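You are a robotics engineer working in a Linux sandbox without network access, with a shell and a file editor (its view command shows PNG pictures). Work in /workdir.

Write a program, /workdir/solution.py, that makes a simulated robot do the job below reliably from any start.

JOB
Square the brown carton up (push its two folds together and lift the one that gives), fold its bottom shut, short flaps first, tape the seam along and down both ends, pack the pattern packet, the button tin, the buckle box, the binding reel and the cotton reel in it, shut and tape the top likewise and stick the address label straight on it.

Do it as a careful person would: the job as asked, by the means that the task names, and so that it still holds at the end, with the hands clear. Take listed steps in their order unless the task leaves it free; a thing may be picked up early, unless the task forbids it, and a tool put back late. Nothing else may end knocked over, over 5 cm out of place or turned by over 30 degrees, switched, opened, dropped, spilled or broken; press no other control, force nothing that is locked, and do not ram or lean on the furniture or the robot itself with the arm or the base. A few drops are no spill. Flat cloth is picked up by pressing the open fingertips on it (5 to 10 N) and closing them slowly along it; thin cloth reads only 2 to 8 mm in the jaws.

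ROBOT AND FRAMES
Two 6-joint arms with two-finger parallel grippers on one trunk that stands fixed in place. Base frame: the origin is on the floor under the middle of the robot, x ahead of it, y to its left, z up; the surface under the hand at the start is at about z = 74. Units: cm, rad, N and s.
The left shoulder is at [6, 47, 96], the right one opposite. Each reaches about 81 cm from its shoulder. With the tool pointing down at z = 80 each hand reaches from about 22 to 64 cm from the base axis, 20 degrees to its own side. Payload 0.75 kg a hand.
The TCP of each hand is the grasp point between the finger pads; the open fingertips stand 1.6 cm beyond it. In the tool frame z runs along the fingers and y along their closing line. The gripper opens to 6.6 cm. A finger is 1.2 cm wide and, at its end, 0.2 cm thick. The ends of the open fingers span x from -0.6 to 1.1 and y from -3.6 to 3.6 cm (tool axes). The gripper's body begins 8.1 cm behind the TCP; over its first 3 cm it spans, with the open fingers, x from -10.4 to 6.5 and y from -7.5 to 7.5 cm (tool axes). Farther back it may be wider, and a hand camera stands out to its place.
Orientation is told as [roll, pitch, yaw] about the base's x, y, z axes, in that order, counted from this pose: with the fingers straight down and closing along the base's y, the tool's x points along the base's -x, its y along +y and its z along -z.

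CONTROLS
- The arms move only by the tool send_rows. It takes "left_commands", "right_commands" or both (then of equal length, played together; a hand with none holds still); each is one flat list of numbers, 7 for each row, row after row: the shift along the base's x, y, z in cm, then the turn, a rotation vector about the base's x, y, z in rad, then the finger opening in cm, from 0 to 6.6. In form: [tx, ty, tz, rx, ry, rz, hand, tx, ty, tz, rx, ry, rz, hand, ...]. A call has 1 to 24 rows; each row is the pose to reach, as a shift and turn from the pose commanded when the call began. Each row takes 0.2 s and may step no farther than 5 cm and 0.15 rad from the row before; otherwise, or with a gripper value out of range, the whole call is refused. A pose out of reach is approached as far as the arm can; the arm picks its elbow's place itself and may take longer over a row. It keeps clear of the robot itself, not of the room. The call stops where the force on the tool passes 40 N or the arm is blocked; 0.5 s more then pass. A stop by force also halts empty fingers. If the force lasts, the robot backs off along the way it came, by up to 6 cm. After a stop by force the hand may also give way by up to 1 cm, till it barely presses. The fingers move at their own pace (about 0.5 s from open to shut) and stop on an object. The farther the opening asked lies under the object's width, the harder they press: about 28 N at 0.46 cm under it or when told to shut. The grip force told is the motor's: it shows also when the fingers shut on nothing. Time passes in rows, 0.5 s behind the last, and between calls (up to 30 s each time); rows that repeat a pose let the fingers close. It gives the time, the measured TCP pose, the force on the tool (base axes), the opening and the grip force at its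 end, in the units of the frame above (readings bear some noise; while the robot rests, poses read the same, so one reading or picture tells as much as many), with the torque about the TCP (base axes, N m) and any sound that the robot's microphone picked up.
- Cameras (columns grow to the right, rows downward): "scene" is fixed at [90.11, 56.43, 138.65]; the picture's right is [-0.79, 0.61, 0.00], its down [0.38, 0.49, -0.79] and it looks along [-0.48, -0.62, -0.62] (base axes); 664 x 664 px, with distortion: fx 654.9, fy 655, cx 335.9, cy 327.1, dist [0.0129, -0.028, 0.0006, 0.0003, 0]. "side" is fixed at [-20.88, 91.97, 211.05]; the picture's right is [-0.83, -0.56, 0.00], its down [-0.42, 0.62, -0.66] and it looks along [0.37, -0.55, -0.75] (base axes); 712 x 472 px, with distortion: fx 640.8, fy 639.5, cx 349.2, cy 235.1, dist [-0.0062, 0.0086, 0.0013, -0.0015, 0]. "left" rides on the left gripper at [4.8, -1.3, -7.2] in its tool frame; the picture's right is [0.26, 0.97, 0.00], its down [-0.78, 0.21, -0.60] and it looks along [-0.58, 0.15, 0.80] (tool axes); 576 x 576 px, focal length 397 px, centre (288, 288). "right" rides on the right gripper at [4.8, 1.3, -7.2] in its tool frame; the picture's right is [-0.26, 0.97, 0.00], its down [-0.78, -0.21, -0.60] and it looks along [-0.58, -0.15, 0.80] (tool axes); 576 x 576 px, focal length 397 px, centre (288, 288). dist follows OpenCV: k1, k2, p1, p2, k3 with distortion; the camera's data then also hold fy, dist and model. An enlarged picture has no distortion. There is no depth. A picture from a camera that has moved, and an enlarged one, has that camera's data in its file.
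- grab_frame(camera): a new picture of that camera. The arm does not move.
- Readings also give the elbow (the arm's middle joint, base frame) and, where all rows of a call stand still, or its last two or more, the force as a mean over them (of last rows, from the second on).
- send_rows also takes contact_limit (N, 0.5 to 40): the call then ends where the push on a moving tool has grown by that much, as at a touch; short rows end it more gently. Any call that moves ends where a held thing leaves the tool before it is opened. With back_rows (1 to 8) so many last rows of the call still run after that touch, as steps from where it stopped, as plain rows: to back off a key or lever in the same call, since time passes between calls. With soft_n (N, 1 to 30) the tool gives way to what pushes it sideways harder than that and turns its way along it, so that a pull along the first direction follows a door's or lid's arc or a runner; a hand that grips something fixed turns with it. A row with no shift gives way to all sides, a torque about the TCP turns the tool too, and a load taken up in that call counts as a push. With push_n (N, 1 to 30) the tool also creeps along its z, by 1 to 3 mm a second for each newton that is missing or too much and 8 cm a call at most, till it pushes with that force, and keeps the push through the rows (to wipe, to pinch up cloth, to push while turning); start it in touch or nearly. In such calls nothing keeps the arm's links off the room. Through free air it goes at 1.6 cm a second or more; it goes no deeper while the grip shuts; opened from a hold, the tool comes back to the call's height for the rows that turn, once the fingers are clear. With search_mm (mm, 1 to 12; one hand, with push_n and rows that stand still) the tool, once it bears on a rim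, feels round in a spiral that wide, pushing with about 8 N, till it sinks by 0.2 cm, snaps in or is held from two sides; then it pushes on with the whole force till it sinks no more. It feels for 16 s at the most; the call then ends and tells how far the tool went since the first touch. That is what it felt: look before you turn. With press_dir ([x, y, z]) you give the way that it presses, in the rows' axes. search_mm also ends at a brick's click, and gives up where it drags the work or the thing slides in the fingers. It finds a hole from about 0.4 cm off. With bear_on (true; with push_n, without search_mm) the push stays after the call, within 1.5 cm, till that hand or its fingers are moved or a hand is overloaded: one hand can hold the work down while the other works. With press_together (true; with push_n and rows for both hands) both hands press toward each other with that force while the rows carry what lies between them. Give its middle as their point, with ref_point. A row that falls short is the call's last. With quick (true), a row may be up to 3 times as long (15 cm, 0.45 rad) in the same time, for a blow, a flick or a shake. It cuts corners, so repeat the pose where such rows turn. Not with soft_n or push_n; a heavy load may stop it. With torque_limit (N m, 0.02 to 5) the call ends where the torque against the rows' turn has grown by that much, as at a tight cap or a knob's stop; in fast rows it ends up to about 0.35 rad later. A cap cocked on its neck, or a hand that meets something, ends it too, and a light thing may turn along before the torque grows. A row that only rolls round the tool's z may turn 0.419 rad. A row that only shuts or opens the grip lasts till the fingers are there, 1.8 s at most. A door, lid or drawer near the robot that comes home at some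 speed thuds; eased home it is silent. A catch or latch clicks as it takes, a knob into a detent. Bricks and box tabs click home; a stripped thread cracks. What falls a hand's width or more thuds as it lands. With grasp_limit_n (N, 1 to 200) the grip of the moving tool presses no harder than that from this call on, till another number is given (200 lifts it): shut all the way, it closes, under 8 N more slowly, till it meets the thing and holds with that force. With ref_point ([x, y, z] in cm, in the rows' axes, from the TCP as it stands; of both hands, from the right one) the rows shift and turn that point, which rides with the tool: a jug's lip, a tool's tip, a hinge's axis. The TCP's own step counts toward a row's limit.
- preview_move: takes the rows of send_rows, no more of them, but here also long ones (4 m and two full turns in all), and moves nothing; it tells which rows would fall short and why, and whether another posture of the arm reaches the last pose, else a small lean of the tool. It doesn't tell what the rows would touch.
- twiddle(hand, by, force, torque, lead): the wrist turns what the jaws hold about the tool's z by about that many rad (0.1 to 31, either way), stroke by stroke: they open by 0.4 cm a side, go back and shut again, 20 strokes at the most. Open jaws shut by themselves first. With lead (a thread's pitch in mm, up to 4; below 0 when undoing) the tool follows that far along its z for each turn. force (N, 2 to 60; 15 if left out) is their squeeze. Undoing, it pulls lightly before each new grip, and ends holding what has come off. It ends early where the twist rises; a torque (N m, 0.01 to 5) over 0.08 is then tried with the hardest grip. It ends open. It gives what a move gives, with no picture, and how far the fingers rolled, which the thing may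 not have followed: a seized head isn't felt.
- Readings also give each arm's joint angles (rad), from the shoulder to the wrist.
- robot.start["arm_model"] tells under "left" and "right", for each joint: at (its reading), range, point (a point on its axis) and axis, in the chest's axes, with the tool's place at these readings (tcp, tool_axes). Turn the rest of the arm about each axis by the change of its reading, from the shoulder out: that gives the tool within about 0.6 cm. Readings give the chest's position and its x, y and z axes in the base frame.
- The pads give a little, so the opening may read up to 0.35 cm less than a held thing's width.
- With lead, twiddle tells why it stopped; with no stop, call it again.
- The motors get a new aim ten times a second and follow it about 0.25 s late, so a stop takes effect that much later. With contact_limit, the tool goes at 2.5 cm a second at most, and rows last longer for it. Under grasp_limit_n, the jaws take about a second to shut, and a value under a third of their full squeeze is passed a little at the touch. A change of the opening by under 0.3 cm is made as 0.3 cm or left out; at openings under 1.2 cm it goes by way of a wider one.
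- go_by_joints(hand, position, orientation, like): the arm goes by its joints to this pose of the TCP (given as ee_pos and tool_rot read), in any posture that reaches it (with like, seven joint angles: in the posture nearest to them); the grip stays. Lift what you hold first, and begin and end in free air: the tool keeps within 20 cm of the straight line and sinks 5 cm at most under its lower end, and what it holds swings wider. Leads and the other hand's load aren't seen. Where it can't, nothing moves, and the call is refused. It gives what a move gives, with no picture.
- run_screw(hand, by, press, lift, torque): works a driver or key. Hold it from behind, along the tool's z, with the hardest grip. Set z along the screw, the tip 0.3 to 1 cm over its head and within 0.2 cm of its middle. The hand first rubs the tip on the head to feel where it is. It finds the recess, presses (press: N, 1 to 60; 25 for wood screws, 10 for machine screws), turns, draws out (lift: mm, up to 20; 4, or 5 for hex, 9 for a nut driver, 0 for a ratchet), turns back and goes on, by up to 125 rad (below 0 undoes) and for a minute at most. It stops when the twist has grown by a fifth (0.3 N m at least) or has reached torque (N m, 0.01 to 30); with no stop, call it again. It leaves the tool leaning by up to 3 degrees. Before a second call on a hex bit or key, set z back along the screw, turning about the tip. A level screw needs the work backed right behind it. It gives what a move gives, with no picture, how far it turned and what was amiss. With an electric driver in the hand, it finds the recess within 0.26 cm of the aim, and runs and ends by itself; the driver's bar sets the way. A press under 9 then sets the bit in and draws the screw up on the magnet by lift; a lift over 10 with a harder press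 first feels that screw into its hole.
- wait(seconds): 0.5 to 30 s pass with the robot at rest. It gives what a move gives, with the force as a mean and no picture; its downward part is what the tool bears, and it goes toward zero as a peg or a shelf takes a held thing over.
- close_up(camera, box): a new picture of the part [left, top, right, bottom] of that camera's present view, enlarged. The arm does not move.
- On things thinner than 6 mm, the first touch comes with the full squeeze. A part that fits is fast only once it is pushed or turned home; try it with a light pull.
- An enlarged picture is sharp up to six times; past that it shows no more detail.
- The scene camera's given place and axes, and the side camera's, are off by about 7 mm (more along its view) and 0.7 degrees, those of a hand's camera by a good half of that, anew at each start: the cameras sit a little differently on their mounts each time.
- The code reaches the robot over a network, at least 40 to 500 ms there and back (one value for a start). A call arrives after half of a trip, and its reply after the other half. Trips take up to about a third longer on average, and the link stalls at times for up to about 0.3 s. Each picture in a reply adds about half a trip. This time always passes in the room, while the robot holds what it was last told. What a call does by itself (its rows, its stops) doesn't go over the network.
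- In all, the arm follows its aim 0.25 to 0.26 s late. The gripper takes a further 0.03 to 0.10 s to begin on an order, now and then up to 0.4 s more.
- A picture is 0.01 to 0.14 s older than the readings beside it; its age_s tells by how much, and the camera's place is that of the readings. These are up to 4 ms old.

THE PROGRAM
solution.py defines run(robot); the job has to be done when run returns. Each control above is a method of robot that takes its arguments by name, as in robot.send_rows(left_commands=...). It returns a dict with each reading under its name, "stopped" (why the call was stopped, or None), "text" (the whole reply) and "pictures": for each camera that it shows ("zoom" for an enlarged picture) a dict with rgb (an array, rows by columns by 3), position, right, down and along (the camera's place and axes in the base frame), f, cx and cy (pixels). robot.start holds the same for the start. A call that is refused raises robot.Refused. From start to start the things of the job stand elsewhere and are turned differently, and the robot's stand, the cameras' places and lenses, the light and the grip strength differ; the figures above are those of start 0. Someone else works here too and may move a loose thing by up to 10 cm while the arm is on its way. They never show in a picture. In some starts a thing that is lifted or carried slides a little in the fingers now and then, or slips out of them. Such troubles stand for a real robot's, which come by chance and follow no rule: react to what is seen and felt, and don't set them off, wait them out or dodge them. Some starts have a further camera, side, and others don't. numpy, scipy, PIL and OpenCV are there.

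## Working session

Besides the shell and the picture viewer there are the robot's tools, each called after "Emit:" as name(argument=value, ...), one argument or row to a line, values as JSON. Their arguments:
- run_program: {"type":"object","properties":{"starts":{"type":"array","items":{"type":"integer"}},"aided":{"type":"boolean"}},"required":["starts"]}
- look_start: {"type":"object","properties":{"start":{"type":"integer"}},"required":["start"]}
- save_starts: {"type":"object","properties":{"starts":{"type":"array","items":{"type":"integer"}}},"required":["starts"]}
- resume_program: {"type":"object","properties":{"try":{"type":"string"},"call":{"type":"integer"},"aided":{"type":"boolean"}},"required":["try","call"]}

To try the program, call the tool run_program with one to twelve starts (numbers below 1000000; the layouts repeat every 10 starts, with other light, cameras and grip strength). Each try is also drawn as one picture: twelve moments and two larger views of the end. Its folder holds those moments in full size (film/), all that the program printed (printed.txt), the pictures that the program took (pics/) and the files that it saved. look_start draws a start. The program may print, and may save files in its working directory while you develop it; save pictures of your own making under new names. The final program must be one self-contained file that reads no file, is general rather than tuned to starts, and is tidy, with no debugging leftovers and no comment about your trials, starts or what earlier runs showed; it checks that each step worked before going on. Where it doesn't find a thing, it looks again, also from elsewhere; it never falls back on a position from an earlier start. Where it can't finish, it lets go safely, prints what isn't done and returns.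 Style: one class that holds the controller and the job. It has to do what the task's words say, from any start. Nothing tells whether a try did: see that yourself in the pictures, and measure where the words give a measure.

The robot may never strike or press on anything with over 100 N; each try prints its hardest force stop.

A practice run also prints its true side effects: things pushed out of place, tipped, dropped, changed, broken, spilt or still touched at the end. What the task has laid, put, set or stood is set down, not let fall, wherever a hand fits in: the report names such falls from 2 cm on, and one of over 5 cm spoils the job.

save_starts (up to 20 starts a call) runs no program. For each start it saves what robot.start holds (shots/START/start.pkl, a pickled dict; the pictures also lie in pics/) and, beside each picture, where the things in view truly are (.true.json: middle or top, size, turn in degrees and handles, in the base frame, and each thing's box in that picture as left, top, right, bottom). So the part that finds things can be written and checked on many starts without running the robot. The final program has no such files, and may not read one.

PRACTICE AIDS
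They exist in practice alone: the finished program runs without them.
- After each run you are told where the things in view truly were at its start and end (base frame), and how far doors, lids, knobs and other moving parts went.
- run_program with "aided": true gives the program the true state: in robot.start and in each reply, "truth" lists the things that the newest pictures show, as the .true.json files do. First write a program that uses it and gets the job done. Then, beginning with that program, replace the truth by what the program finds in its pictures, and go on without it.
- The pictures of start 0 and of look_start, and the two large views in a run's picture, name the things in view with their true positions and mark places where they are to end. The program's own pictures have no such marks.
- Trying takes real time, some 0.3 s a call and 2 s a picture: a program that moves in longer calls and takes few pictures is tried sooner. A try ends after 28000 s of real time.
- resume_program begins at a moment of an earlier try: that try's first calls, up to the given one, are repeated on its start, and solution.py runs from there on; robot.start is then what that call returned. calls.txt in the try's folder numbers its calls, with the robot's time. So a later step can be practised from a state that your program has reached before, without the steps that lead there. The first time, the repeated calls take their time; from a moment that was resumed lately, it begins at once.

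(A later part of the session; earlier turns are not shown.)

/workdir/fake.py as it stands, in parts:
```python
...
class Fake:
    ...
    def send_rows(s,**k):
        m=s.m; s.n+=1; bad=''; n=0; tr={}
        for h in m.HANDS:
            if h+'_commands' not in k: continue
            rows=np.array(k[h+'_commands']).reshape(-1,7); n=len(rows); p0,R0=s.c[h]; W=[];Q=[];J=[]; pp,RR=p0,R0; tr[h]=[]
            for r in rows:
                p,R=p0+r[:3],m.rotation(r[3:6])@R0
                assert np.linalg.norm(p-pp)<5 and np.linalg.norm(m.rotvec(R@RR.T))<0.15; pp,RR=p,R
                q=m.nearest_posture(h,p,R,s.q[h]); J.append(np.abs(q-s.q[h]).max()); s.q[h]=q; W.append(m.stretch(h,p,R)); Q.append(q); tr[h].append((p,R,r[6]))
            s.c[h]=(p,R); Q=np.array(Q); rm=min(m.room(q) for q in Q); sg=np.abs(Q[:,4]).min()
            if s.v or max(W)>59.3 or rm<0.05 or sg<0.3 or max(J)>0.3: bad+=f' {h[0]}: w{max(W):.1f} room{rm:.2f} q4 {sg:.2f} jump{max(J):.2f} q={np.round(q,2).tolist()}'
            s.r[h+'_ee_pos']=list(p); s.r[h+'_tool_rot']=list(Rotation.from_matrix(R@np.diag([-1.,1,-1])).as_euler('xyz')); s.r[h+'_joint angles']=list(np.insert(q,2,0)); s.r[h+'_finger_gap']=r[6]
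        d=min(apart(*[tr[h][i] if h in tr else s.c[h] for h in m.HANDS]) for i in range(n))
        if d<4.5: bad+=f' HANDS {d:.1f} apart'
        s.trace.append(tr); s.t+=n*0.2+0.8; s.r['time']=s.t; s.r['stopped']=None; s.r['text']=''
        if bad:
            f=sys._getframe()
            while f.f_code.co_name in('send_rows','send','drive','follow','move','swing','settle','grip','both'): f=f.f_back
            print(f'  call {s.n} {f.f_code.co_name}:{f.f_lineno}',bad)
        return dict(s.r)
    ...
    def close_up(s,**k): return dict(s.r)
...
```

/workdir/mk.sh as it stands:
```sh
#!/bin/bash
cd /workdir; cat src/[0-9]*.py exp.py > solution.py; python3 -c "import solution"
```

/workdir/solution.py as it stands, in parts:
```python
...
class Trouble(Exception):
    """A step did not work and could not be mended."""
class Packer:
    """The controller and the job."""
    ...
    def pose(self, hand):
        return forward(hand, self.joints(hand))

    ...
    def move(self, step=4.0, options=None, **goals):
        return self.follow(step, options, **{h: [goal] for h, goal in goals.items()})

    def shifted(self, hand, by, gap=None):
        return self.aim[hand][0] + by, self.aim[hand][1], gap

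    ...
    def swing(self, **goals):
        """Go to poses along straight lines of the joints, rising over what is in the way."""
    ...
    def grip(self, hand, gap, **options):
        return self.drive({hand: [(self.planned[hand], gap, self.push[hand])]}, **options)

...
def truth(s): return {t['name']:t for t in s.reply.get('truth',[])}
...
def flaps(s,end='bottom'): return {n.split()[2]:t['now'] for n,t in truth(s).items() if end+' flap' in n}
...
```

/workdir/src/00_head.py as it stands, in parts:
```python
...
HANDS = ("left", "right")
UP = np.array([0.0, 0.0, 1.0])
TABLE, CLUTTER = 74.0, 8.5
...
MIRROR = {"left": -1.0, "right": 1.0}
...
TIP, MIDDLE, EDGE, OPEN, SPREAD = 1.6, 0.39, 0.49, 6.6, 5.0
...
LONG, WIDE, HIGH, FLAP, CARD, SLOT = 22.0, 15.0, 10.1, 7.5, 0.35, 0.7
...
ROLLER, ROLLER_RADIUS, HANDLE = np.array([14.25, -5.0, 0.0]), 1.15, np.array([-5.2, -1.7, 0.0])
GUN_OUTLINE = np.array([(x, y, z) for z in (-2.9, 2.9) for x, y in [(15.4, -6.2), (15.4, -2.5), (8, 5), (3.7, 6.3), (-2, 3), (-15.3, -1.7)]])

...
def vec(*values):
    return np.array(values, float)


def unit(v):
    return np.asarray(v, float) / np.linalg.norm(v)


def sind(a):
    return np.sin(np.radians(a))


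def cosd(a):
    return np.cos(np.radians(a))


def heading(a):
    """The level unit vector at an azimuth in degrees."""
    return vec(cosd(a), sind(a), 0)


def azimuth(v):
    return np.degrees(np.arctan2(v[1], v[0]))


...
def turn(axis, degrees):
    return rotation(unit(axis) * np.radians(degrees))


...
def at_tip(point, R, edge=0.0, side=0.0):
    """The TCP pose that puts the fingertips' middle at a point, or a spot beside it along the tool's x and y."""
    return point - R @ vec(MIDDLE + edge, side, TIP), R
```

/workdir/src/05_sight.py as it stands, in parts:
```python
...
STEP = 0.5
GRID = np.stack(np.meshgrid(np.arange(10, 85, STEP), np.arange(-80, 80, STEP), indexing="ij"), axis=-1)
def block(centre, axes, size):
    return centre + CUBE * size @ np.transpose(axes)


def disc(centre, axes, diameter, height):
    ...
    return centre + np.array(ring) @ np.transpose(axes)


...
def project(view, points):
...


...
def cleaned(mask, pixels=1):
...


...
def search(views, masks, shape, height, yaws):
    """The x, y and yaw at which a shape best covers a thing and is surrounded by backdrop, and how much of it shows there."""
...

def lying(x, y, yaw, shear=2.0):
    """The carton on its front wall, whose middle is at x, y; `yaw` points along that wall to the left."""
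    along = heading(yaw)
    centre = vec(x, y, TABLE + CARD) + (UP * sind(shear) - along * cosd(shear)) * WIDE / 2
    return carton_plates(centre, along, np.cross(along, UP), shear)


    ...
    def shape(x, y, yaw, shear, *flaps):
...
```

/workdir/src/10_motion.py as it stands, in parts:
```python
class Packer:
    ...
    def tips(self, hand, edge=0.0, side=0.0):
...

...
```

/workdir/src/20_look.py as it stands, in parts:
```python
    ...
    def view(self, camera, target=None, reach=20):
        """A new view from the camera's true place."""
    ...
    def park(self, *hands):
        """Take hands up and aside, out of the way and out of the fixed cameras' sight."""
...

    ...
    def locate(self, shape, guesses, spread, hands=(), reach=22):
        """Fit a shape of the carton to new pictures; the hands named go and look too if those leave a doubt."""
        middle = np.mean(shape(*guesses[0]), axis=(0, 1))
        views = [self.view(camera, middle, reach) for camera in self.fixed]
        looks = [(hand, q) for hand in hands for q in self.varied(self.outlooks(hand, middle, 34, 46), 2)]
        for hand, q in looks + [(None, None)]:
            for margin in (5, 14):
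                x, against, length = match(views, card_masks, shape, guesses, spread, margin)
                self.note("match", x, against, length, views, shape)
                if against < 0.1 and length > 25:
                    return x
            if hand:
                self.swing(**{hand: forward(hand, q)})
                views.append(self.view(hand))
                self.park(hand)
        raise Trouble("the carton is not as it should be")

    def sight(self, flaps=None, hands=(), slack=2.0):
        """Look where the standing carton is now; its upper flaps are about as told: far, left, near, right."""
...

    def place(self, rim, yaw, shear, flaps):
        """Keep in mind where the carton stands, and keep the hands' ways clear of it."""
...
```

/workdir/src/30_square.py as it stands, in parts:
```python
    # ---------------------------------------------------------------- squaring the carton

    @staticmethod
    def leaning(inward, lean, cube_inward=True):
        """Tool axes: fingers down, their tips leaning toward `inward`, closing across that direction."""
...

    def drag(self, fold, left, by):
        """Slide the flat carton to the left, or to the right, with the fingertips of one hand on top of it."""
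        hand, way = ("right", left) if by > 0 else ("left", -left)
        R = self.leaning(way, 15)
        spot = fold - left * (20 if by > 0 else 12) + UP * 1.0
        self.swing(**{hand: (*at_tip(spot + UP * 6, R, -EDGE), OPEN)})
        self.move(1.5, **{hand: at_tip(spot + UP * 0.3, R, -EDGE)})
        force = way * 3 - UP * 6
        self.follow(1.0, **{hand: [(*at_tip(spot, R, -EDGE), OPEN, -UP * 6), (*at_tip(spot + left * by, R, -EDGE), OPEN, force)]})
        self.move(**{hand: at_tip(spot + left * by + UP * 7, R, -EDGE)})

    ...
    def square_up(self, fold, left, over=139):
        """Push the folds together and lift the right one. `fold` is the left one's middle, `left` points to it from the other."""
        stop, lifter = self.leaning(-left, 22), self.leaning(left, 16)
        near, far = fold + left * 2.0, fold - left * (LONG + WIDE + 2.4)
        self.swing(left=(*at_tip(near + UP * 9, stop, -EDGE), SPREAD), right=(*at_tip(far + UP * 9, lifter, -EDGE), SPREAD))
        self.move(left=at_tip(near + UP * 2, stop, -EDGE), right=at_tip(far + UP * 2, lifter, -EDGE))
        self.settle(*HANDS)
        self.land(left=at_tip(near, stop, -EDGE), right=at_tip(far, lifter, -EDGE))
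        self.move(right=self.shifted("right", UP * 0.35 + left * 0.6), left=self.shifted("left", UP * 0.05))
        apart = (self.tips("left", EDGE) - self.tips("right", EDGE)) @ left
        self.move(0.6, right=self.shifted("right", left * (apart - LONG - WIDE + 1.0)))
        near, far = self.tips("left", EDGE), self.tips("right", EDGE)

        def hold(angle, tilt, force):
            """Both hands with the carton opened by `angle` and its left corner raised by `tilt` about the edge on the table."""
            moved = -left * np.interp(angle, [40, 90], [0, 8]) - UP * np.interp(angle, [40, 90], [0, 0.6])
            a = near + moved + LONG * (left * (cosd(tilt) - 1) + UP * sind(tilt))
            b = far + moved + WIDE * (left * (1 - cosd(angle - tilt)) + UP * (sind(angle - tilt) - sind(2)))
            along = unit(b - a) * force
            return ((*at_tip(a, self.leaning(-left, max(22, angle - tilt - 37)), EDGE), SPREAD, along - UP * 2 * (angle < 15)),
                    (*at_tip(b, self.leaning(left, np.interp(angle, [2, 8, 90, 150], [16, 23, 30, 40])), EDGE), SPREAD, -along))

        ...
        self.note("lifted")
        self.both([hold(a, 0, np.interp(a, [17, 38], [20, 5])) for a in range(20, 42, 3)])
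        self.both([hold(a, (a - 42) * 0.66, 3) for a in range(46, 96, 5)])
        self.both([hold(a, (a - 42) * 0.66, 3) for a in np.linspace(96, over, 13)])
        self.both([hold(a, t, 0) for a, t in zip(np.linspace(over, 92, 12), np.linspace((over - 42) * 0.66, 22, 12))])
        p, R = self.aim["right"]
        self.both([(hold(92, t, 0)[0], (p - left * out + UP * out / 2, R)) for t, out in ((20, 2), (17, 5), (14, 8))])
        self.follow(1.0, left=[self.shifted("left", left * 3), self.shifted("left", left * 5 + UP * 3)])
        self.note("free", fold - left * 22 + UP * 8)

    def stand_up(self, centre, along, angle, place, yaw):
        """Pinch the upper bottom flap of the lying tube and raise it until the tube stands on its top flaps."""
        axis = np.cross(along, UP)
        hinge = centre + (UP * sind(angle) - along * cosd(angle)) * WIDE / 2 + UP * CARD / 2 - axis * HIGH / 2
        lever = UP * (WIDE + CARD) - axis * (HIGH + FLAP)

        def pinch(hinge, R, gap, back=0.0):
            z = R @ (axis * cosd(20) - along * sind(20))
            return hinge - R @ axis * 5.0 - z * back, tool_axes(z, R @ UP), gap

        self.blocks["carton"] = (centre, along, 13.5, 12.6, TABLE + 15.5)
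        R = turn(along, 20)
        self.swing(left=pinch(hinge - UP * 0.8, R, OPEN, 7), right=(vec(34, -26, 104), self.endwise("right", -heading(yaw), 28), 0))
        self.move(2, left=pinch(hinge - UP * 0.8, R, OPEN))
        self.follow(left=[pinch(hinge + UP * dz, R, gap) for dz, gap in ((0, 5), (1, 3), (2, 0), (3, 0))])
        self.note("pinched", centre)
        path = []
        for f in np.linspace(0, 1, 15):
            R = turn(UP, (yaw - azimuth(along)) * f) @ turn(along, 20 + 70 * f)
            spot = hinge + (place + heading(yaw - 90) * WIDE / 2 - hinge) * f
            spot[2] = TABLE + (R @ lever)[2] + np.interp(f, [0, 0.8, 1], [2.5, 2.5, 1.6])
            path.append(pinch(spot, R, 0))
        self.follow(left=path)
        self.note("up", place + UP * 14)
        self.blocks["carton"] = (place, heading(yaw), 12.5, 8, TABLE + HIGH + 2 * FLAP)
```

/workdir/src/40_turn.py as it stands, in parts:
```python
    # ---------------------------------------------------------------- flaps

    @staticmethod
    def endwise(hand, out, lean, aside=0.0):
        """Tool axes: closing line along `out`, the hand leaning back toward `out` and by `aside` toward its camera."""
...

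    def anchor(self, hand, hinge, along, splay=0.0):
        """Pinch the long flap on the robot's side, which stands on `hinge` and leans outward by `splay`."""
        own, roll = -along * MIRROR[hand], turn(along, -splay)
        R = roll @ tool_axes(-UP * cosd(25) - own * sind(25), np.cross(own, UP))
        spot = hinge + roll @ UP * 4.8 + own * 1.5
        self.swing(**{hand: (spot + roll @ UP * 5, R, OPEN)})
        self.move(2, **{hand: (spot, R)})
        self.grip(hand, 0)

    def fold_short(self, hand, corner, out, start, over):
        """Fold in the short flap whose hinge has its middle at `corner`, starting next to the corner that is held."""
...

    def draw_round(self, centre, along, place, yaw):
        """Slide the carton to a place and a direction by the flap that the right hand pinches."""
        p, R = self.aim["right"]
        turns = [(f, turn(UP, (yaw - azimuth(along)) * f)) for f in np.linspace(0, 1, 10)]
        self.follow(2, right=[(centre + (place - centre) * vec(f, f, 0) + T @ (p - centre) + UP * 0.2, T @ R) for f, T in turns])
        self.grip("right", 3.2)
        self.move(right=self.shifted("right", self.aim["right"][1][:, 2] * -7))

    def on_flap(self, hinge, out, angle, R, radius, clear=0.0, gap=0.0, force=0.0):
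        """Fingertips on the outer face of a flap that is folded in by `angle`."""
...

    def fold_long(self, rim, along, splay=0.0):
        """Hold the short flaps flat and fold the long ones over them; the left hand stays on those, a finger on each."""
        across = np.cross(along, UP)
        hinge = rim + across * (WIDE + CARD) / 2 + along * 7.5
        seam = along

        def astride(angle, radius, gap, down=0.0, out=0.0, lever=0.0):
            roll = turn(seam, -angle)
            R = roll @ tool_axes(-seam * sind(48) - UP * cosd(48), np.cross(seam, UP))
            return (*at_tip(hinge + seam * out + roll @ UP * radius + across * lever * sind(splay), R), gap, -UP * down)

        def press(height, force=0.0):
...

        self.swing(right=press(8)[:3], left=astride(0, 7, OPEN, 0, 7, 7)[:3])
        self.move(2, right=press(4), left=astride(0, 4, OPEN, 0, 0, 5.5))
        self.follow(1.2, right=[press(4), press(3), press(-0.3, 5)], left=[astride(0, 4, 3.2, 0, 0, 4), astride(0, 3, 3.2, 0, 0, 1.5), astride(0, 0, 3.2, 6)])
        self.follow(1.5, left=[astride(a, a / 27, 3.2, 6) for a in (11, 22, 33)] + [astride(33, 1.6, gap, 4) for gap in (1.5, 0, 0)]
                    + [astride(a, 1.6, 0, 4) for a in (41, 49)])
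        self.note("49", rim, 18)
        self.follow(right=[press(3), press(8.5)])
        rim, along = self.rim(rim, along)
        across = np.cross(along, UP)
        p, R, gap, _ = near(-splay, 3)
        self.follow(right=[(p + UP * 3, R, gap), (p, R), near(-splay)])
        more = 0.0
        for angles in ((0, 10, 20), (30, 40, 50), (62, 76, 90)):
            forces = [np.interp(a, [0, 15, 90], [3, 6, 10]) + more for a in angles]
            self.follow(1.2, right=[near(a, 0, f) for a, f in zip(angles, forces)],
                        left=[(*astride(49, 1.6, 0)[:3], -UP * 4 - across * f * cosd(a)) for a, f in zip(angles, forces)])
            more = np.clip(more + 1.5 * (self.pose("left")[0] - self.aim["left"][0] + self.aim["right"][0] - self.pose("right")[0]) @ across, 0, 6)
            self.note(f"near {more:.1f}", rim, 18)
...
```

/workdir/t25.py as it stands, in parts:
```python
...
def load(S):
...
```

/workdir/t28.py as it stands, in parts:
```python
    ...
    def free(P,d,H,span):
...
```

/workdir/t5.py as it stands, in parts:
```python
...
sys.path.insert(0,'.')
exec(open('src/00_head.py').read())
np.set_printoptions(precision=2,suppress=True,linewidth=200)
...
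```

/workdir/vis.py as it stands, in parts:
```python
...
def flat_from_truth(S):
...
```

```bash
cd /workdir; grep -n -A8 "def anchor" old/40_turn_v2.py; python3 - <<'E'
def sub(f,a,b,n=1):
    s=open(f).read(); assert a in s,(f,a); open(f,'w').write(s.replace(a,b,n))
S='src/05_sight.py'; L='src/20_look.py'; Q='src/30_square.py'; T='src/40_turn.py'; H='src/00_head.py'
sub(L,'''                self.note("match", x, against, length, views, shape)
''','')
sub(H,'''GUN_OUTLINE =''','''ROLL, ROLL_RADIUS = np.array([3.7, 0.6, 0.0]), 5.35
GUN_OUTLINE =''')
sub(S,'''def lying(x''','''def gun_masks(view):
    """The pixels of the tape gun's red handle and orange roll, and those that are surely something else."""
    warmth = view.red + view.yellow / 2
    return cleaned((warmth > 0.55) & (view.light > 0.1)), cleaned(warmth < 0.42)


def gun_solids(centre, axes):
    return [disc(centre + axes @ ROLL, axes, 2 * ROLL_RADIUS, 5.0), block(centre + axes @ vec(-8.8, -1.6, 0), axes, (12.9, 2.3, 3.2))]


def resting_gun(x, y, yaw, height=TABLE + 3.8):
    return gun_solids(vec(x, y, height), turn(UP, yaw))


def lying(x''')
s=open(Q).read()
s=s.replace('''    # ---------------------------------------------------------------- squaring the carton
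''','''
    # ---------------------------------------------------------------- squaring the carton
''')
s=s.replace('''    def drag(self''','''    def left_fold(self, hands=HANDS):
        """Look where the flat carton lies now, and give the middle of its left fold."""
        x, y, yaw = self.locate(lying, [[*self.rim[:2], azimuth(self.along)]], [4, 4, 10], hands, 30)
        self.rim, self.along = vec(x, y, TABLE), heading(yaw)
        return self.rim + self.along * LONG / 2

    def free_run(self, start, way, half_width):
        """How far the table is free from a place on, in a strip."""
        steps = np.arange(1.0, 12, 0.2)
        strip = start + steps[:, None, None] * way + np.linspace(-half_width, half_width, 21)[:, None] * np.cross(way, UP)
        cells = np.clip(((strip[..., :2] - GRID[0, 0]) / STEP).round().astype(int), 0, np.subtract(self.free.shape, 1))
        return steps[np.argmax(np.append((~self.free[cells[..., 0], cells[..., 1]]).sum(axis=1)[:-1] > 2, True))]

    def make_room(self):
        """Slide the flat carton until a hand fits in beside each fold, and give the middle of the left one."""
        gun = self.find("tape gun", gun_masks, resting_gun, TABLE + 5.5, range(-40, 61, 5), "right", vec(42, -36, TABLE))
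        roll = vec(*gun[:2], TABLE) + turn(UP, gun[2]) @ ROLL
        for tries in range(4, -1, -1):
            fold, left = self.left_fold(), self.along
            other = fold - left * (LONG + WIDE)
            gaps = [self.free_run(fold, left, 4), self.free_run(other, -left, 4)]
            if abs((roll - other) @ np.cross(left, UP)) < ROLL_RADIUS + 4:
                gaps[1] = min(gaps[1], (other - roll) @ left - ROLL_RADIUS - 5)
            by = np.clip(min(4 - min(gaps), abs(gaps[0] - gaps[1]) / 2), 0, 8) * np.sign(gaps[0] - gaps[1])
            self.note(f"gaps {vec(*gaps)} by {by:.1f} gun {gun}")
            if min(gaps) > 2.8 or abs(by) < 0.6 or not tries:
                return fold
            self.drag(fold, left, by * 1.2)

    def drag(self''')
s=s.replace('''        stop, lifter = self.leaning(-left, 22), self.leaning(left, 16)
        near, far = fold + left * 2.0, fold - left * (LONG + WIDE + 2.4)
        self.swing(left=(*at_tip(near + UP * 9, stop, -EDGE), SPREAD), right=(*at_tip(far + UP * 9, lifter, -EDGE), SPREAD))
''','''        stop, lifter = self.leaning(-left, 22), self.leaning(left, 16)
        near, far = fold + left * 1.9, fold - left * (LONG + WIDE + 2.1)
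        self.swing(left=(*at_tip(near + UP * 9, stop, -EDGE), SPREAD), right=(*at_tip(far + UP * 9, lifter, -EDGE), SPREAD))
        if np.linalg.norm(self.left_fold(()) - fold) > 1:
            return
''')
s=s.replace('''        self.note("free", fold - left * 22 + UP * 8)
''','''        self.note("free", fold - left * 22 + UP * 8)

    def square(self):
        """Open the flat carton into a tube and stand that on its top flaps."""
        for _ in range(4):
            self.square_up(self.make_room(), self.along)
            self.park(*HANDS)
            guesses = [[*(self.rim - self.along * shift)[:2], azimuth(self.along), shear] for shift, shear in ((7, 75), (2, 30), (0, 2))]
            x, y, yaw, shear = self.locate(lying, guesses, [4, 4, 10, 15], HANDS, 28)
            self.rim, self.along = vec(x, y, TABLE), heading(yaw)
            if shear > 12:
                break
        if shear < 50:
            raise Trouble("the carton does not stay open")
        self.stand_up(self.rim, self.along, shear, vec(39.5, 0, TABLE), 100)
        self.sight(hands=HANDS, slack=3)
''')
s=s.replace('''    def stand_up(self, centre, along, angle, place, yaw):''','''    def stand_up(self, base, along, angle, place, yaw):''')
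s=s.replace('''        axis = np.cross(along, UP)
        hinge = centre + (UP * sind(angle) - along * cosd(angle)) * WIDE / 2 + UP * CARD / 2 - axis * HIGH / 2
''','''        axis, slant = np.cross(along, UP), UP * sind(angle) - along * cosd(angle)
        centre, hinge = base + slant * WIDE / 2, base + slant * WIDE + UP * CARD * 1.5 - axis * HIGH / 2
''')
s=s.replace('''        self.swing(left=pinch(hinge - UP * 0.8, R, OPEN, 7), right=(vec(34, -26, 104), self.endwise("right", -heading(yaw), 28), 0))
''','''        self.swing(left=pinch(hinge - UP * 0.8, R, OPEN, 7))
''')
s=s.replace('''        self.blocks["carton"] = (place, heading(yaw), 12.5, 8, TABLE + HIGH + 2 * FLAP)
''','''        self.grip("left", 5)
        self.move(left=self.shifted("left", UP * 5 + heading(yaw) * 3 - heading(yaw - 90) * 2))
        self.place(place + UP * (FLAP + HIGH + 0.1), yaw, 180 - angle + 8, [0] * 4)
        self.park("left")
''')
open(Q,'w').write(s)
s=open(T).read()
s=s.replace('''    # ---------------------------------------------------------------- flaps
''','''
    # ---------------------------------------------------------------- flaps
''')
s=s.replace('''    def anchor(self, hand, hinge, along, splay=0.0):
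        """Pinch the long flap on the robot's side, which stands on `hinge` and leans outward by `splay`."""
        own, roll = -along * MIRROR[hand], turn(along, -splay)
''','''    def near_hinge(self):
        """The middle of the crease of the long flap on the robot's side."""
        return self.rim + heading(azimuth(self.along) + 180 - self.shear) * WIDE / 2

    def anchor(self, hand):
        """Pinch the long flap on the robot's side."""
        own, roll = -self.along * MIRROR[hand], turn(self.along, self.flaps[2])
        hinge = self.near_hinge() + np.cross(UP, self.along) * CARD / 2
''')
s=s.replace('''    def draw_round(self, centre, along, place, yaw):
        """Slide the carton to a place and a direction by the flap that the right hand pinches."""
        p, R = self.aim["right"]
''','''    def draw_round(self, place, yaw):
        """Slide the carton to a place and a direction by the flap that the right hand pinches."""
        (p, R), centre, along = self.aim["right"], self.rim, self.along
''')
s=s.replace('''        self.move(right=self.shifted("right", self.aim["right"][1][:, 2] * -7))
''','''        self.move(right=self.shifted("right", self.aim["right"][1][:, 2] * -7))
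        self.place(vec(*place[:2], centre[2]), yaw, self.shear, self.flaps)
''')
s=s.replace('''    def fold_long(self, rim, along, splay=0.0):''','''    def fold_long(self, splay=0.0):''')
s=s.replace('''        across = np.cross(along, UP)
        hinge = rim + across * (WIDE + CARD) / 2 + along * 7.5''','''        rim, along, across = self.rim, self.along, np.cross(self.along, UP)
        hinge = rim + across * (WIDE + CARD) / 2 + along * 7.5''')
s=s.replace('''        rim, along = self.rim(rim, along)
        across = np.cross(along, UP)
''','''        self.sight([49, 85, -splay, 85])
        rim, along, across = self.rim, self.along, np.cross(self.along, UP)
''')
s=s.rstrip('\n')+'''

    def fold_bottom(self):
        """Fold the short flaps one by one while the other hand holds the tube, then the long ones."""
        for hand, other in (HANDS[::-1], HANDS):
            out, flap = -self.along * MIRROR[hand], 1 if hand == "left" else 3
            self.anchor(other)
            self.sight()
            out = -self.along * MIRROR[hand]
            self.fold_short(hand, self.near_hinge() + out * LONG / 2 + np.cross(self.along, UP) * WIDE / 2 - UP * 0.4, out, -5.8, 135)
            self.park(hand)
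            self.flaps[flap], self.shear = 66, 92
            if other == "left":
                self.grip(other, 4)
                self.move(left=self.shifted(other, UP * 6 - out * 12))
            self.sight(hands=[hand])
        self.draw_round(vec(39, -5, 0), 146)
        self.sight(hands=["left"])
        self.fold_long()
        self.sight([90] * 4)
'''
open(T,'w').write(s)
E
cat > src/85_job.py <<'E'

    # ---------------------------------------------------------------- the job

    def steps(self):
        return [("find the carton", self.calibrate), ("square the carton up", self.square), ("fold the bottom shut", self.fold_bottom)]
E
cat > src/90_dev.py <<'E'


# ======== development aids
import pickle, glob, copy, os, time, traceback
DRY=False; SHOTS=True
np.set_printoptions(precision=1,suppress=True,linewidth=250)
_log=open('log.txt','w'); DEV=SimpleNamespace(s=None,n=0,truth={},fits=0,t0=time.time(),pics={})
def log(*a):
    _log.write(' '.join(f'{x:.2f}' if isinstance(x,float) else str(x) for x in a)+'\n'); _log.flush()
class Spy:
    def __init__(s,robot): s.robot=robot; s.start=robot.start; s.Refused=robot.Refused; DEV.truth={t['name']:t for t in robot.start.get('truth',[])}
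    def __getattr__(s,name):
        def call(**k):
            DEV.n+=1; r=getattr(s.robot,name)(**k)
            if name not in('grab_frame','close_up'): DEV.truth={}
            DEV.truth.update({t['name']:t for t in r.get('truth',[])})
            odd=[k[:60]+':'+str(v)[:50] for k,v in r.items() if ('reach' in k or 'heard' in k or 'clear' in k or 'short' in k) and v and 'chest' not in k and 'rip' not in str(v)]
            if r.get('stopped') or odd: log(f'  !! #{DEV.n}',where(),(r['stopped'] or '')[:90],*odd)
            return r
        return call
def where():
    import sys; f=sys._getframe(2)
    while f.f_code.co_name in('call','send','drive','follow','move','swing','settle','grip','both','land','bear','rewind','park'): f=f.f_back
    return f'{f.f_code.co_name}:{f.f_lineno}'
def _short(n): return n.replace('brown carton','').replace(' flap','').replace('bottom','B').replace('top','T').replace(' ','')
def angles():
    T={_short(n):t for n,t in DEV.truth.items() if n.startswith('brown')}; out=''
    for n in ('rightwall','leftwall','backwall'):
        if n in T: out+=f"th={T[n]['now'] if n!='backwall' else 180-T[n]['now']:.0f}"; break
    for e in 'BT':
        L=[f"{n[0]}{T[n+e]['now']:.0f}" for n in ('front','back','left','right') if n+e in T and abs(T[n+e]['now'])>=1.5]
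        if L: out+=' '+e+'['+' '.join(L)+']'
    b=box_truth()
    if b: out+=f' C{b[0]} y{azimuth(b[1])%180:.0f}'+(f' TILT{np.degrees(np.arccos(abs(b[2][2]))):.0f}' if 0.05<abs(b[2][2])<0.9986 else '')
    return out
def shot(s,P,half=24,cam='scene'):
    lens=s.lens[cam]; r=min(half*lens.f/np.linalg.norm(P-lens.origin),min(lens.size)/2-1); m=np.clip(project(lens,P),r,vec(*lens.size)-r)
    s.robot.close_up(camera=cam,box=[int(b) for b in (*(m-r),*(m+r))])
def note(s,tag,P=None,half=24,hands=HANDS):
    if DRY: return
    if P is None: return log(f'#{DEV.n}',tag)
    if SHOTS: shot(s,vec(P[0],P[1],max(P[2],82)),half)
    o=f"#{DEV.n} {tag}"
    for h in hands: o+=f" {h[0]}e{s.pose(h)[0]-s.aim[h][0]}F{np.round(s.reply[h+'_wrist_force']).astype(int)}"
    log(o,angles())
Packer.note=note
def box_truth():
    """centre, a (toward the carton's left wall), t (toward its top), theta"""
    for n in ('left','right','back'):
        w=DEV.truth.get('brown carton %s wall'%n)
        if not w: continue
        c=vec(*w['centre']); k=unit(vec(*w['axis'])); d=unit(vec(*w['pivot'])-c); th=w['now']
        if n=='left': t=-k; d=turn(t,-1.3)@d; a=turn(t,th-180)@d; return c-a*11.18,a,t,th
        if n=='right': t=-k; d=turn(t,-1.3)@-d; a=turn(t,th-180)@d; return c+a*11.18,a,t,th
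        t=-k; th=180-th; a=turn(t,-0.9)@-d; return c-turn(t,180-th)@a*7.68,a,t,th
_seen=Packer.seen
def seen(s,camera,picture):
    v=_seen(s,camera,picture); v.rgb=picture['rgb']; v.call=DEV.n
    if 'dist' in picture:
        K=[np.array([[v.f,0,v.centre[0]],[0,fy,v.centre[1]],[0,0,1]]) for fy in (picture['fy'],v.f)]; v.rgb=cv2.undistort(v.rgb,K[0],vec(*picture['dist']),None,K[1])
    return v
Packer.seen=seen
def overlay(views,solids,masks=None):
    ims=[]
    for v in views:
        im=v.rgb.copy()
        for so in solids: cv2.polylines(im,[cv2.convexHull((np.clip(project(v,so),-1e4,1e4)*8-4).round().astype(np.int32))],True,(255,0,255),1,cv2.LINE_AA,3)
        ims.append(cv2.resize(im,None,fx=480/len(im),fy=480/len(im),interpolation=cv2.INTER_AREA))
    cv2.imwrite(f'fit_{DEV.n:04d}.jpg',np.hstack(ims)[...,::-1])
def keep(tag,views,**more):
    with open('views.pkl','ab') as f: pickle.dump(dict(n=DEV.n,tag=tag,truth=DEV.truth,views=[{k:(cv2.imencode('.jpg',x,[1,96])[1] if k=='rgb' else x) for k,x in vars(v).items() if k not in('light','red','yellow','samples')}|{'hidden':np.packbits(np.isnan(v.light))} for v in views],white=dict(DEV.s.white),**more),f)
_match=match
def match(views,masks,shape,guesses,spread,margin):
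    x,against,length=_match(views,masks,shape,guesses,spread,margin); err=''
    overlay(views,shape(*x)); keep(shape.__name__,views,x=x,guesses=guesses,spread=spread,margin=margin,rim=DEV.s.rim)
    b=box_truth()
    if masks is card_masks and b:
        c,a,t,th=b; c0=np.mean(shape(*x)[::3],axis=(0,1)); th=180-th if t[2]<-0.7 else th
        err=f'err{vec(*(c0-c),(x[2]-azimuth(a)+90)%180-90,(x[3] if len(x)>3 else 2)-th)} '+angles()
    log(f'#{DEV.n} fit',x,f'v{len(views)} m{margin} {against:.2f} L{length:.0f}',err); return x,against,length
def save(s,name):
    pickle.dump({k:v for k,v in s.__dict__.items() if k not in('robot','reply')},open(f'state_{DEV.n:04d}.pkl','wb')); log(f'== #{DEV.n} {name} t{s.reply["time"]:.0f} real{time.time()-DEV.t0:.0f}')
def fresh(robot):
    DEV.s=Packer(Spy(robot)); return DEV.s
def resumed(robot,run,call):
    s=DEV.s=Packer.__new__(Packer); s.__dict__.update(pickle.load(open(f'/workdir/runs/{run}/state_{call:04d}.pkl','rb'))); s.robot=Spy(robot); s.reply=robot.start; DEV.n=call
    if DRY: robot.take(s); s.reply=robot.r
    return s
def play(s,first=0,last=None):
    for name,step in s.steps()[first:last]:
        if not DRY: save(s,name)
        try: step()
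        except (Trouble,s.robot.Refused) as why: log('TROUBLE',name,repr(why)[:200],[f'{f.name}:{f.lineno}' for f in traceback.extract_tb(why.__traceback__)][1:]); return False
    if not DRY: save(s,'end')
    return True
E
cat > dry.py <<'E'
import solution as m,fake,sys,numpy as np
from vis import flat_from_truth
from solution import vec,heading,azimuth,UP
m.DRY=True; P=m.Packer
def install(S):
    c,al,T=flat_from_truth(S%10); w=c+al*7.5; L=T['address label']
    gun=vec(*(vec(*L['centre'])+m.turn(UP,L['yaw']+91)@vec(-2.7,13,0))[:2],L['yaw']+100)
    def calibrate(s): s.park(*m.HANDS); s.rim=vec(w[0],w[1],74); s.along=al; s.free=np.ones(m.GRID.shape[:2],bool)
    def find(s,name,*a,**k):
        if 'gun' in name: return gun
        t=T[name]; return vec(*t['centre'][:2],t['yaw'])
    drag=P.__dict__.get('_drag',P.drag); P._drag=drag
    def dr(s,fold,left,by): drag(s,fold,left,by); s.rim=s.rim+left*by*0.83
    P.calibrate=calibrate; P.find=find; P.drag=dr; P.locate=lambda s,shape,g,*a,**k: vec(*g[0]); P.T=T
    if hasattr(m,'dry_more'): m.dry_more(T,gun)
for S in [int(a) for a in sys.argv[1:] if a!='v'] or range(10):
    print('start',S); install(S); f=fake.Fake(S,m,'v' in sys.argv)
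    m.run(f)
    print('  calls',f.n,'time',round(f.t))
E
cat >> fake.py <<'E'
def take(s,p): s.c=dict(p.sent); s.q=dict(p.planned); s.r.update({h+'_joint angles':list(np.insert(p.planned[h]-p.offset[h],2,0)) for h in s.q})
Fake.take=take
E
sed -i "s/'settle','grip','both')/'settle','grip','both','call','park')/" fake.py
cat > exp.py <<'E'
def run(robot):
    s=fresh(robot); play(s)
E
./mk.sh && python3 dry.py 2>&1 | cut -c1-190; cat log.txt
```

```text
9:    def anchor(self, hand, hinge, along, approach=0.0):
10-        """Pinch the upright flap that stands on `hinge`."""
11-        own = -along * MIRROR[hand]
12-        z = -UP * cosd(25) - own * sind(25)
13-        R = tool_axes(z, np.cross(own, UP))
14-        spot = hinge + UP * 4.8 + own * 1.5
15-        if approach:
16-            self.swing(**{hand: (spot + UP * approach, R, OPEN)})
17-        else:
start 0
  call 29 fold_short:904  HANDS 1.9 apart
  call 30 fold_short:906  HANDS 1.8 apart
  call 32 fold_short:910  HANDS 2.9 apart
  call 42 fold_short:904  HANDS 2.2 apart
  call 43 fold_short:906  HANDS 1.9 apart
  call 45 fold_short:910  HANDS 3.0 apart
  call 55 fold_long:974  r: w54.6 room0.52 q4 1.35 jump0.41 q=[0.64, 0.3, 1.5, 0.61, 1.38, -2.09]
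  call 61 fold_long:988  HANDS 3.7 apart
  call 62 fold_long:993  HANDS 1.4 apart
  call 63 fold_long:995  HANDS 3.7 apart
  calls 63 time 139
start 1
  call 11 square_up:817  l: w59.8 room0.26 q4 1.18 jump0.05 q=[0.82, 0.96, 0.53, 0.59, 1.24, 2.12]
  call 12 square_up:818  l: w59.8 room0.26 q4 0.95 jump0.14 q=[0.65, 0.81, 1.19, 0.67, 0.95, 1.7]
  call 19 stand_up:861  l: w59.4 room0.42 q4 0.74 jump0.20 q=[0.78, 0.8, 0.6, 0.19, 1.44, -0.62]
  call 20 stand_up:863  l: w59.4 room0.42 q4 1.44 jump0.00 q=[0.78, 0.8, 0.6, 0.19, 1.44, -0.62]
  call 29 fold_short:904  HANDS 1.8 apart
  call 30 fold_short:906  HANDS 1.7 apart
  call 32 fold_short:910  HANDS 2.8 apart
  call 42 fold_short:904  HANDS 2.3 apart
  call 43 fold_short:906  HANDS 2.0 apart
  call 45 fold_short:910  HANDS 3.0 apart
  call 55 fold_long:974  r: w54.6 room0.52 q4 1.35 jump0.41 q=[0.64, 0.3, 1.5, 0.61, 1.38, -2.09]
  call 61 fold_long:988  HANDS 3.7 apart
  call 62 fold_long:993  HANDS 1.4 apart
  call 63 fold_long:995  HANDS 3.7 apart
  calls 63 time 139
start 2
  call 7 square_up:796  l: w26.8 room0.68 q4 0.34 jump0.30 q=[0.52, 0.29, 2.43, 1.12, 0.34, 1.22]
  call 23 stand_up:861  l: w59.6 room0.41 q4 1.01 jump0.18 q=[0.78, 0.82, 0.56, 0.19, 1.46, -0.62]
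  call 24 stand_up:863  l: w59.6 room0.41 q4 1.46 jump0.00 q=[0.78, 0.82, 0.56, 0.19, 1.46, -0.62]
  call 33 fold_short:904  HANDS 1.9 apart
  call 34 fold_short:906  HANDS 2.0 apart
  call 36 fold_short:910  HANDS 2.7 apart
  call 46 fold_short:904  HANDS 2.3 apart
  call 47 fold_short:906  HANDS 2.0 apart
  call 49 fold_short:910  HANDS 3.0 apart
  call 59 fold_long:974  r: w54.5 room0.52 q4 1.35 jump0.40 q=[0.64, 0.3, 1.51, 0.62, 1.37, -2.1]
  call 65 fold_long:988  HANDS 3.9 apart
  call 66 fold_long:993  HANDS 1.5 apart
  call 67 fold_long:995  HANDS 3.7 apart
  calls 67 time 149
start 3
  call 23 stand_up:861  l: w59.4 room0.42 q4 0.83 jump0.17 q=[0.78, 0.8, 0.6, 0.18, 1.43, -0.62]
  call 24 stand_up:863  l: w59.4 room0.42 q4 1.43 jump0.00 q=[0.78, 0.8, 0.6, 0.18, 1.43, -0.62]
  call 33 fold_short:904  HANDS 1.9 apart
  call 34 fold_short:906  HANDS 1.9 apart
  call 36 fold_short:910  HANDS 2.8 apart
  call 46 fold_short:904  HANDS 2.2 apart
  call 47 fold_short:906  HANDS 1.9 apart
  call 49 fold_short:910  HANDS 2.9 apart
  call 59 fold_long:974  r: w54.5 room0.52 q4 1.35 jump0.40 q=[0.64, 0.3, 1.51, 0.61, 1.38, -2.09]
  call 65 fold_long:988  HANDS 3.7 apart
  call 66 fold_long:993  HANDS 1.4 apart
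  call 67 fold_long:995  HANDS 3.6 apart
  calls 67 time 148
start 4
  call 9 land:592  l: w34.4 room0.73 q4 0.26 jump0.05 q=[0.63, 0.49, 2.13, 0.96, 0.26, 1.67]
  call 10 square_up:799  l: w34.2 room0.73 q4 0.26 jump0.15 q=[0.62, 0.49, 2.14, 1.1, 0.26, 1.52]
  call 12 square_up:813  l: w36.9 room0.75 q4 0.28 jump0.27 q=[0.69, 0.43, 2.03, 0.87, 0.28, 1.79]
  call 13 square_up:815  l: w36.7 room0.74 q4 0.28 jump0.02 q=[0.65, 0.48, 2.07, 0.85, 0.29, 1.8]
  call 17 square_up:820  l: w39.5 room0.70 q4 0.32 jump0.37 q=[0.67, 0.52, 2.01, 1.72, 0.35, 1.01]
  call 23 stand_up:861  l: w59.6 room0.40 q4 1.16 jump0.12 q=[0.78, 0.82, 0.57, 0.19, 1.46, -0.62]
  call 24 stand_up:863  l: w59.6 room0.41 q4 1.46 jump0.00 q=[0.78, 0.82, 0.57, 0.19, 1.46, -0.62]
  call 33 fold_short:904  HANDS 1.8 apart
  call 34 fold_short:906  HANDS 1.9 apart
  call 36 fold_short:910  HANDS 2.7 apart
  call 46 fold_short:904  HANDS 2.3 apart
  call 47 fold_short:906  HANDS 1.9 apart
  call 49 fold_short:910  HANDS 3.0 apart
  call 59 fold_long:974  r: w54.5 room0.52 q4 1.35 jump0.40 q=[0.64, 0.3, 1.51, 0.61, 1.37, -2.09]
  call 65 fold_long:988  HANDS 3.8 apart
  call 66 fold_long:993  HANDS 1.4 apart
  call 67 fold_long:995  HANDS 3.6 apart
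  calls 67 time 148
start 5
  call 19 stand_up:861  l: w59.6 room0.40 q4 0.83 jump0.19 q=[0.78, 0.82, 0.56, 0.19, 1.47, -0.62]
  call 20 stand_up:863  l: w59.6 room0.40 q4 1.47 jump0.00 q=[0.78, 0.82, 0.56, 0.19, 1.47, -0.62]
  call 29 fold_short:904  HANDS 1.9 apart
  call 30 fold_short:906  HANDS 1.9 apart
  call 32 fold_short:910  HANDS 2.7 apart
  call 42 fold_short:904  HANDS 2.5 apart
  call 43 fold_short:906  HANDS 2.1 apart
  call 45 fold_short:910  HANDS 3.1 apart
  call 55 fold_long:974  r: w54.5 room0.52 q4 1.35 jump0.40 q=[0.64, 0.3, 1.51, 0.62, 1.37, -2.1]
  call 61 fold_long:988  HANDS 3.9 apart
  call 62 fold_long:993  HANDS 1.6 apart
  call 63 fold_long:995  HANDS 3.8 apart
  calls 63 time 139
start 6
  call 4 drag:783  r: w60.4 room-0.01 q4 1.13 jump0.11 q=[0.86, 1.2, 0.37, 0.22, 1.28, 2.32]
  call 5 drag:784  r: w60.3 room0.01 q4 1.33 jump0.07 q=[0.85, 1.14, 0.39, 0.21, 1.38, 2.34]
  call 6 square_up:793  r: w60.3 room0.12 q4 0.97 jump0.12 q=[0.55, 0.61, 1.46, 0.34, 0.97, 1.88]
  call 23 stand_up:861  l: w59.5 room0.41 q4 0.81 jump0.18 q=[0.78, 0.81, 0.58, 0.19, 1.45, -0.62]
  call 24 stand_up:863  l: w59.5 room0.41 q4 1.45 jump0.00 q=[0.78, 0.81, 0.58, 0.19, 1.45, -0.62]
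  call 33 fold_short:904  HANDS 1.8 apart
  call 34 fold_short:906  HANDS 1.9 apart
  call 36 fold_short:910  HANDS 2.7 apart
  call 46 fold_short:904  HANDS 2.3 apart
  call 47 fold_short:906  HANDS 1.9 apart
  call 49 fold_short:910  HANDS 3.0 apart
  call 59 fold_long:974  r: w54.5 room0.52 q4 1.35 jump0.40 q=[0.64, 0.3, 1.51, 0.61, 1.37, -2.09]
  call 65 fold_long:988  HANDS 3.8 apart
  call 66 fold_long:993  HANDS 1.4 apart
  call 67 fold_long:995  HANDS 3.6 apart
  calls 67 time 148
start 7
  call 19 stand_up:861  l: w59.5 room0.41 q4 0.84 jump0.17 q=[0.77, 0.82, 0.57, 0.19, 1.46, -0.62]
  call 20 stand_up:863  l: w59.5 room0.41 q4 1.46 jump0.00 q=[0.77, 0.82, 0.57, 0.19, 1.46, -0.62]
  call 29 fold_short:904  HANDS 1.8 apart
  call 30 fold_short:906  HANDS 1.8 apart
  call 32 fold_short:910  HANDS 2.7 apart
  call 42 fold_short:904  HANDS 2.4 apart
  call 43 fold_short:906  HANDS 2.0 apart
  call 45 fold_short:910  HANDS 3.1 apart
  call 55 fold_long:974  r: w54.5 room0.52 q4 1.35 jump0.40 q=[0.64, 0.3, 1.51, 0.61, 1.38, -2.09]
  call 61 fold_long:988  HANDS 3.8 apart
  call 62 fold_long:993  HANDS 1.5 apart
  call 63 fold_long:995  HANDS 3.7 apart
  calls 63 time 139
start 8
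  call 1 calibrate:8  r: w59.4 room0.42 q4 1.58 jump0.11 q=[-0.18, -0.32, 1.87, -0.03, 1.58, -0.18]
  call 23 stand_up:861  l: w59.5 room0.41 q4 0.92 jump0.16 q=[0.78, 0.81, 0.58, 0.19, 1.45, -0.62]
  call 24 stand_up:863  l: w59.5 room0.41 q4 1.45 jump0.00 q=[0.78, 0.81, 0.58, 0.19, 1.45, -0.62]
  call 33 fold_short:904  HANDS 1.9 apart
  call 34 fold_short:906  HANDS 2.0 apart
  call 36 fold_short:910  HANDS 2.7 apart
  call 46 fold_short:904  HANDS 2.3 apart
  call 47 fold_short:906  HANDS 1.9 apart
  call 49 fold_short:910  HANDS 3.0 apart
  call 59 fold_long:974  r: w54.5 room0.53 q4 1.35 jump0.40 q=[0.64, 0.3, 1.51, 0.61, 1.37, -2.09]
  call 65 fold_long:988  HANDS 3.8 apart
  call 66 fold_long:993  HANDS 1.5 apart
  call 67 fold_long:995  HANDS 3.7 apart
  calls 67 time 149
start 9
  call 11 square_up:817  l: w60.1 room0.21 q4 1.27 jump0.05 q=[0.94, 0.98, 0.46, 0.58, 1.27, 2.13]
  call 12 square_up:818  l: w60.1 room0.21 q4 1.00 jump0.13 q=[0.78, 0.87, 1.06, 0.64, 1.0, 1.75]
  call 19 stand_up:861  l: w59.4 room0.42 q4 0.74 jump0.19 q=[0.78, 0.8, 0.6, 0.19, 1.44, -0.62]
  call 20 stand_up:863  l: w59.4 room0.42 q4 1.44 jump0.00 q=[0.78, 0.8, 0.6, 0.19, 1.44, -0.62]
  call 29 fold_short:904  HANDS 1.8 apart
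  call 30 fold_short:906  HANDS 1.7 apart
  call 32 fold_short:910  HANDS 2.8 apart
  call 42 fold_short:904  HANDS 2.4 apart
  call 43 fold_short:906  HANDS 2.0 apart
  call 45 fold_short:910  HANDS 3.1 apart
  call 55 fold_long:974  r: w54.6 room0.52 q4 1.35 jump0.41 q=[0.64, 0.3, 1.51, 0.61, 1.38, -2.09]
  call 61 fold_long:988  HANDS 3.8 apart
  call 62 fold_long:993  HANDS 1.5 apart
  call 63 fold_long:995  HANDS 3.7 apart
  calls 63 time 139
```

```bash
cd /workdir; cat > ed.py <<'E'
import glob
def sub(a,b,f=None):
    fs=[g for g in ([f] if f else sorted(glob.glob('/workdir/src/*.py'))) if a in open(g).read()]
    assert len(fs)==1 and open(fs[0]).read().count(a)==1,(fs,[open(g).read().count(a) for g in fs],a)
    s=open(fs[0]).read(); open(fs[0],'w').write(s.replace(a,b))
def redo(name,text,f=None):
    """replace a whole method or function"""
    import re
    for g in ([f] if f else sorted(glob.glob('/workdir/src/[0-8]*.py'))):
        s=open(g).read(); m=re.search(r'^(    @staticmethod\n)?( *)def %s\(.*\n((\2 .*)?\n)*'%name,s,re.M) if name else None
        if m and len(m.group(2))<=4:
            old=m.group(0); tail=old[len(old.rstrip('\n')):]
            open(g,'w').write(s[:m.start()]+(text.strip('\n')+tail if text.strip() else '')+s[m.end():]); return
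    raise KeyError(name)
E
python3 - <<'E'
from ed import *
sub('spot = fold - left * (20 if by > 0 else 12) + UP * 1.0','spot = fold - left * (28 if by > 0 else 9) + UP * 1.0')
sub('''        """Push the folds together and lift the right one. `fold` is the left one's middle, `left` points to it from the other."""
''','''        """Push the folds together and lift the right one. `fold` is the left one's middle, `left` points to it from the other."""
        drift = np.clip(fold[1] - 19, -4, 11)
''')
sub('np.interp(angle, [40, 90], [0, 8])','np.interp(angle, [40, 90], [0, drift])')
sub('''            self.square_up(self.make_room(), self.along)
''','''            self.square_up(self.make_room(), self.along)
            opened = (self.tips("left") - self.rim) @ self.along - LONG / 2 - 4
''')
sub('''[[*(self.rim - self.along * shift)[:2], azimuth(self.along), shear] for shift, shear in ((7, 75), (2, 30), (0, 2))]''','''[[*(self.rim + self.along * shift)[:2], azimuth(self.along), shear] for shift, shear in ((opened, 75), (0, 30), (0, 2))]''')
sub('''            out, flap = -self.along * MIRROR[hand], 1 if hand == "left" else 3
''','')
sub('self.flaps[flap], self.shear = 66, 92','self.flaps[2 + int(MIRROR[hand])], self.shear = 66, 92')
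E
./mk.sh && python3 dry.py 2>&1 | grep -v "fold_\|stand_up\|calls" | cut -c1-120
```

```text
start 0
start 1
start 2
  call 7 square_up:797  l: w26.8 room0.68 q4 0.34 jump0.30 q=[0.52, 0.29, 2.43, 1.12, 0.34, 1.22]
start 3
start 4
  call 9 land:592  l: w34.4 room0.73 q4 0.26 jump0.05 q=[0.63, 0.49, 2.13, 0.96, 0.26, 1.67]
  call 10 square_up:800  l: w34.2 room0.73 q4 0.26 jump0.15 q=[0.62, 0.49, 2.14, 1.1, 0.26, 1.52]
  call 12 square_up:814  l: w36.9 room0.75 q4 0.28 jump0.27 q=[0.69, 0.43, 2.03, 0.87, 0.28, 1.79]
  call 13 square_up:816  l: w36.7 room0.76 q4 0.28 jump0.01 q=[0.65, 0.46, 2.09, 0.86, 0.29, 1.78]
  call 17 square_up:821  l: w31.3 room0.78 q4 0.37 jump0.32 q=[0.5, 0.38, 2.32, 1.93, 0.48, 0.63]
start 5
start 6
start 7
start 8
  call 1 calibrate:8  r: w59.4 room0.42 q4 1.58 jump0.11 q=[-0.18, -0.32, 1.87, -0.03, 1.58, -0.18]
start 9
```

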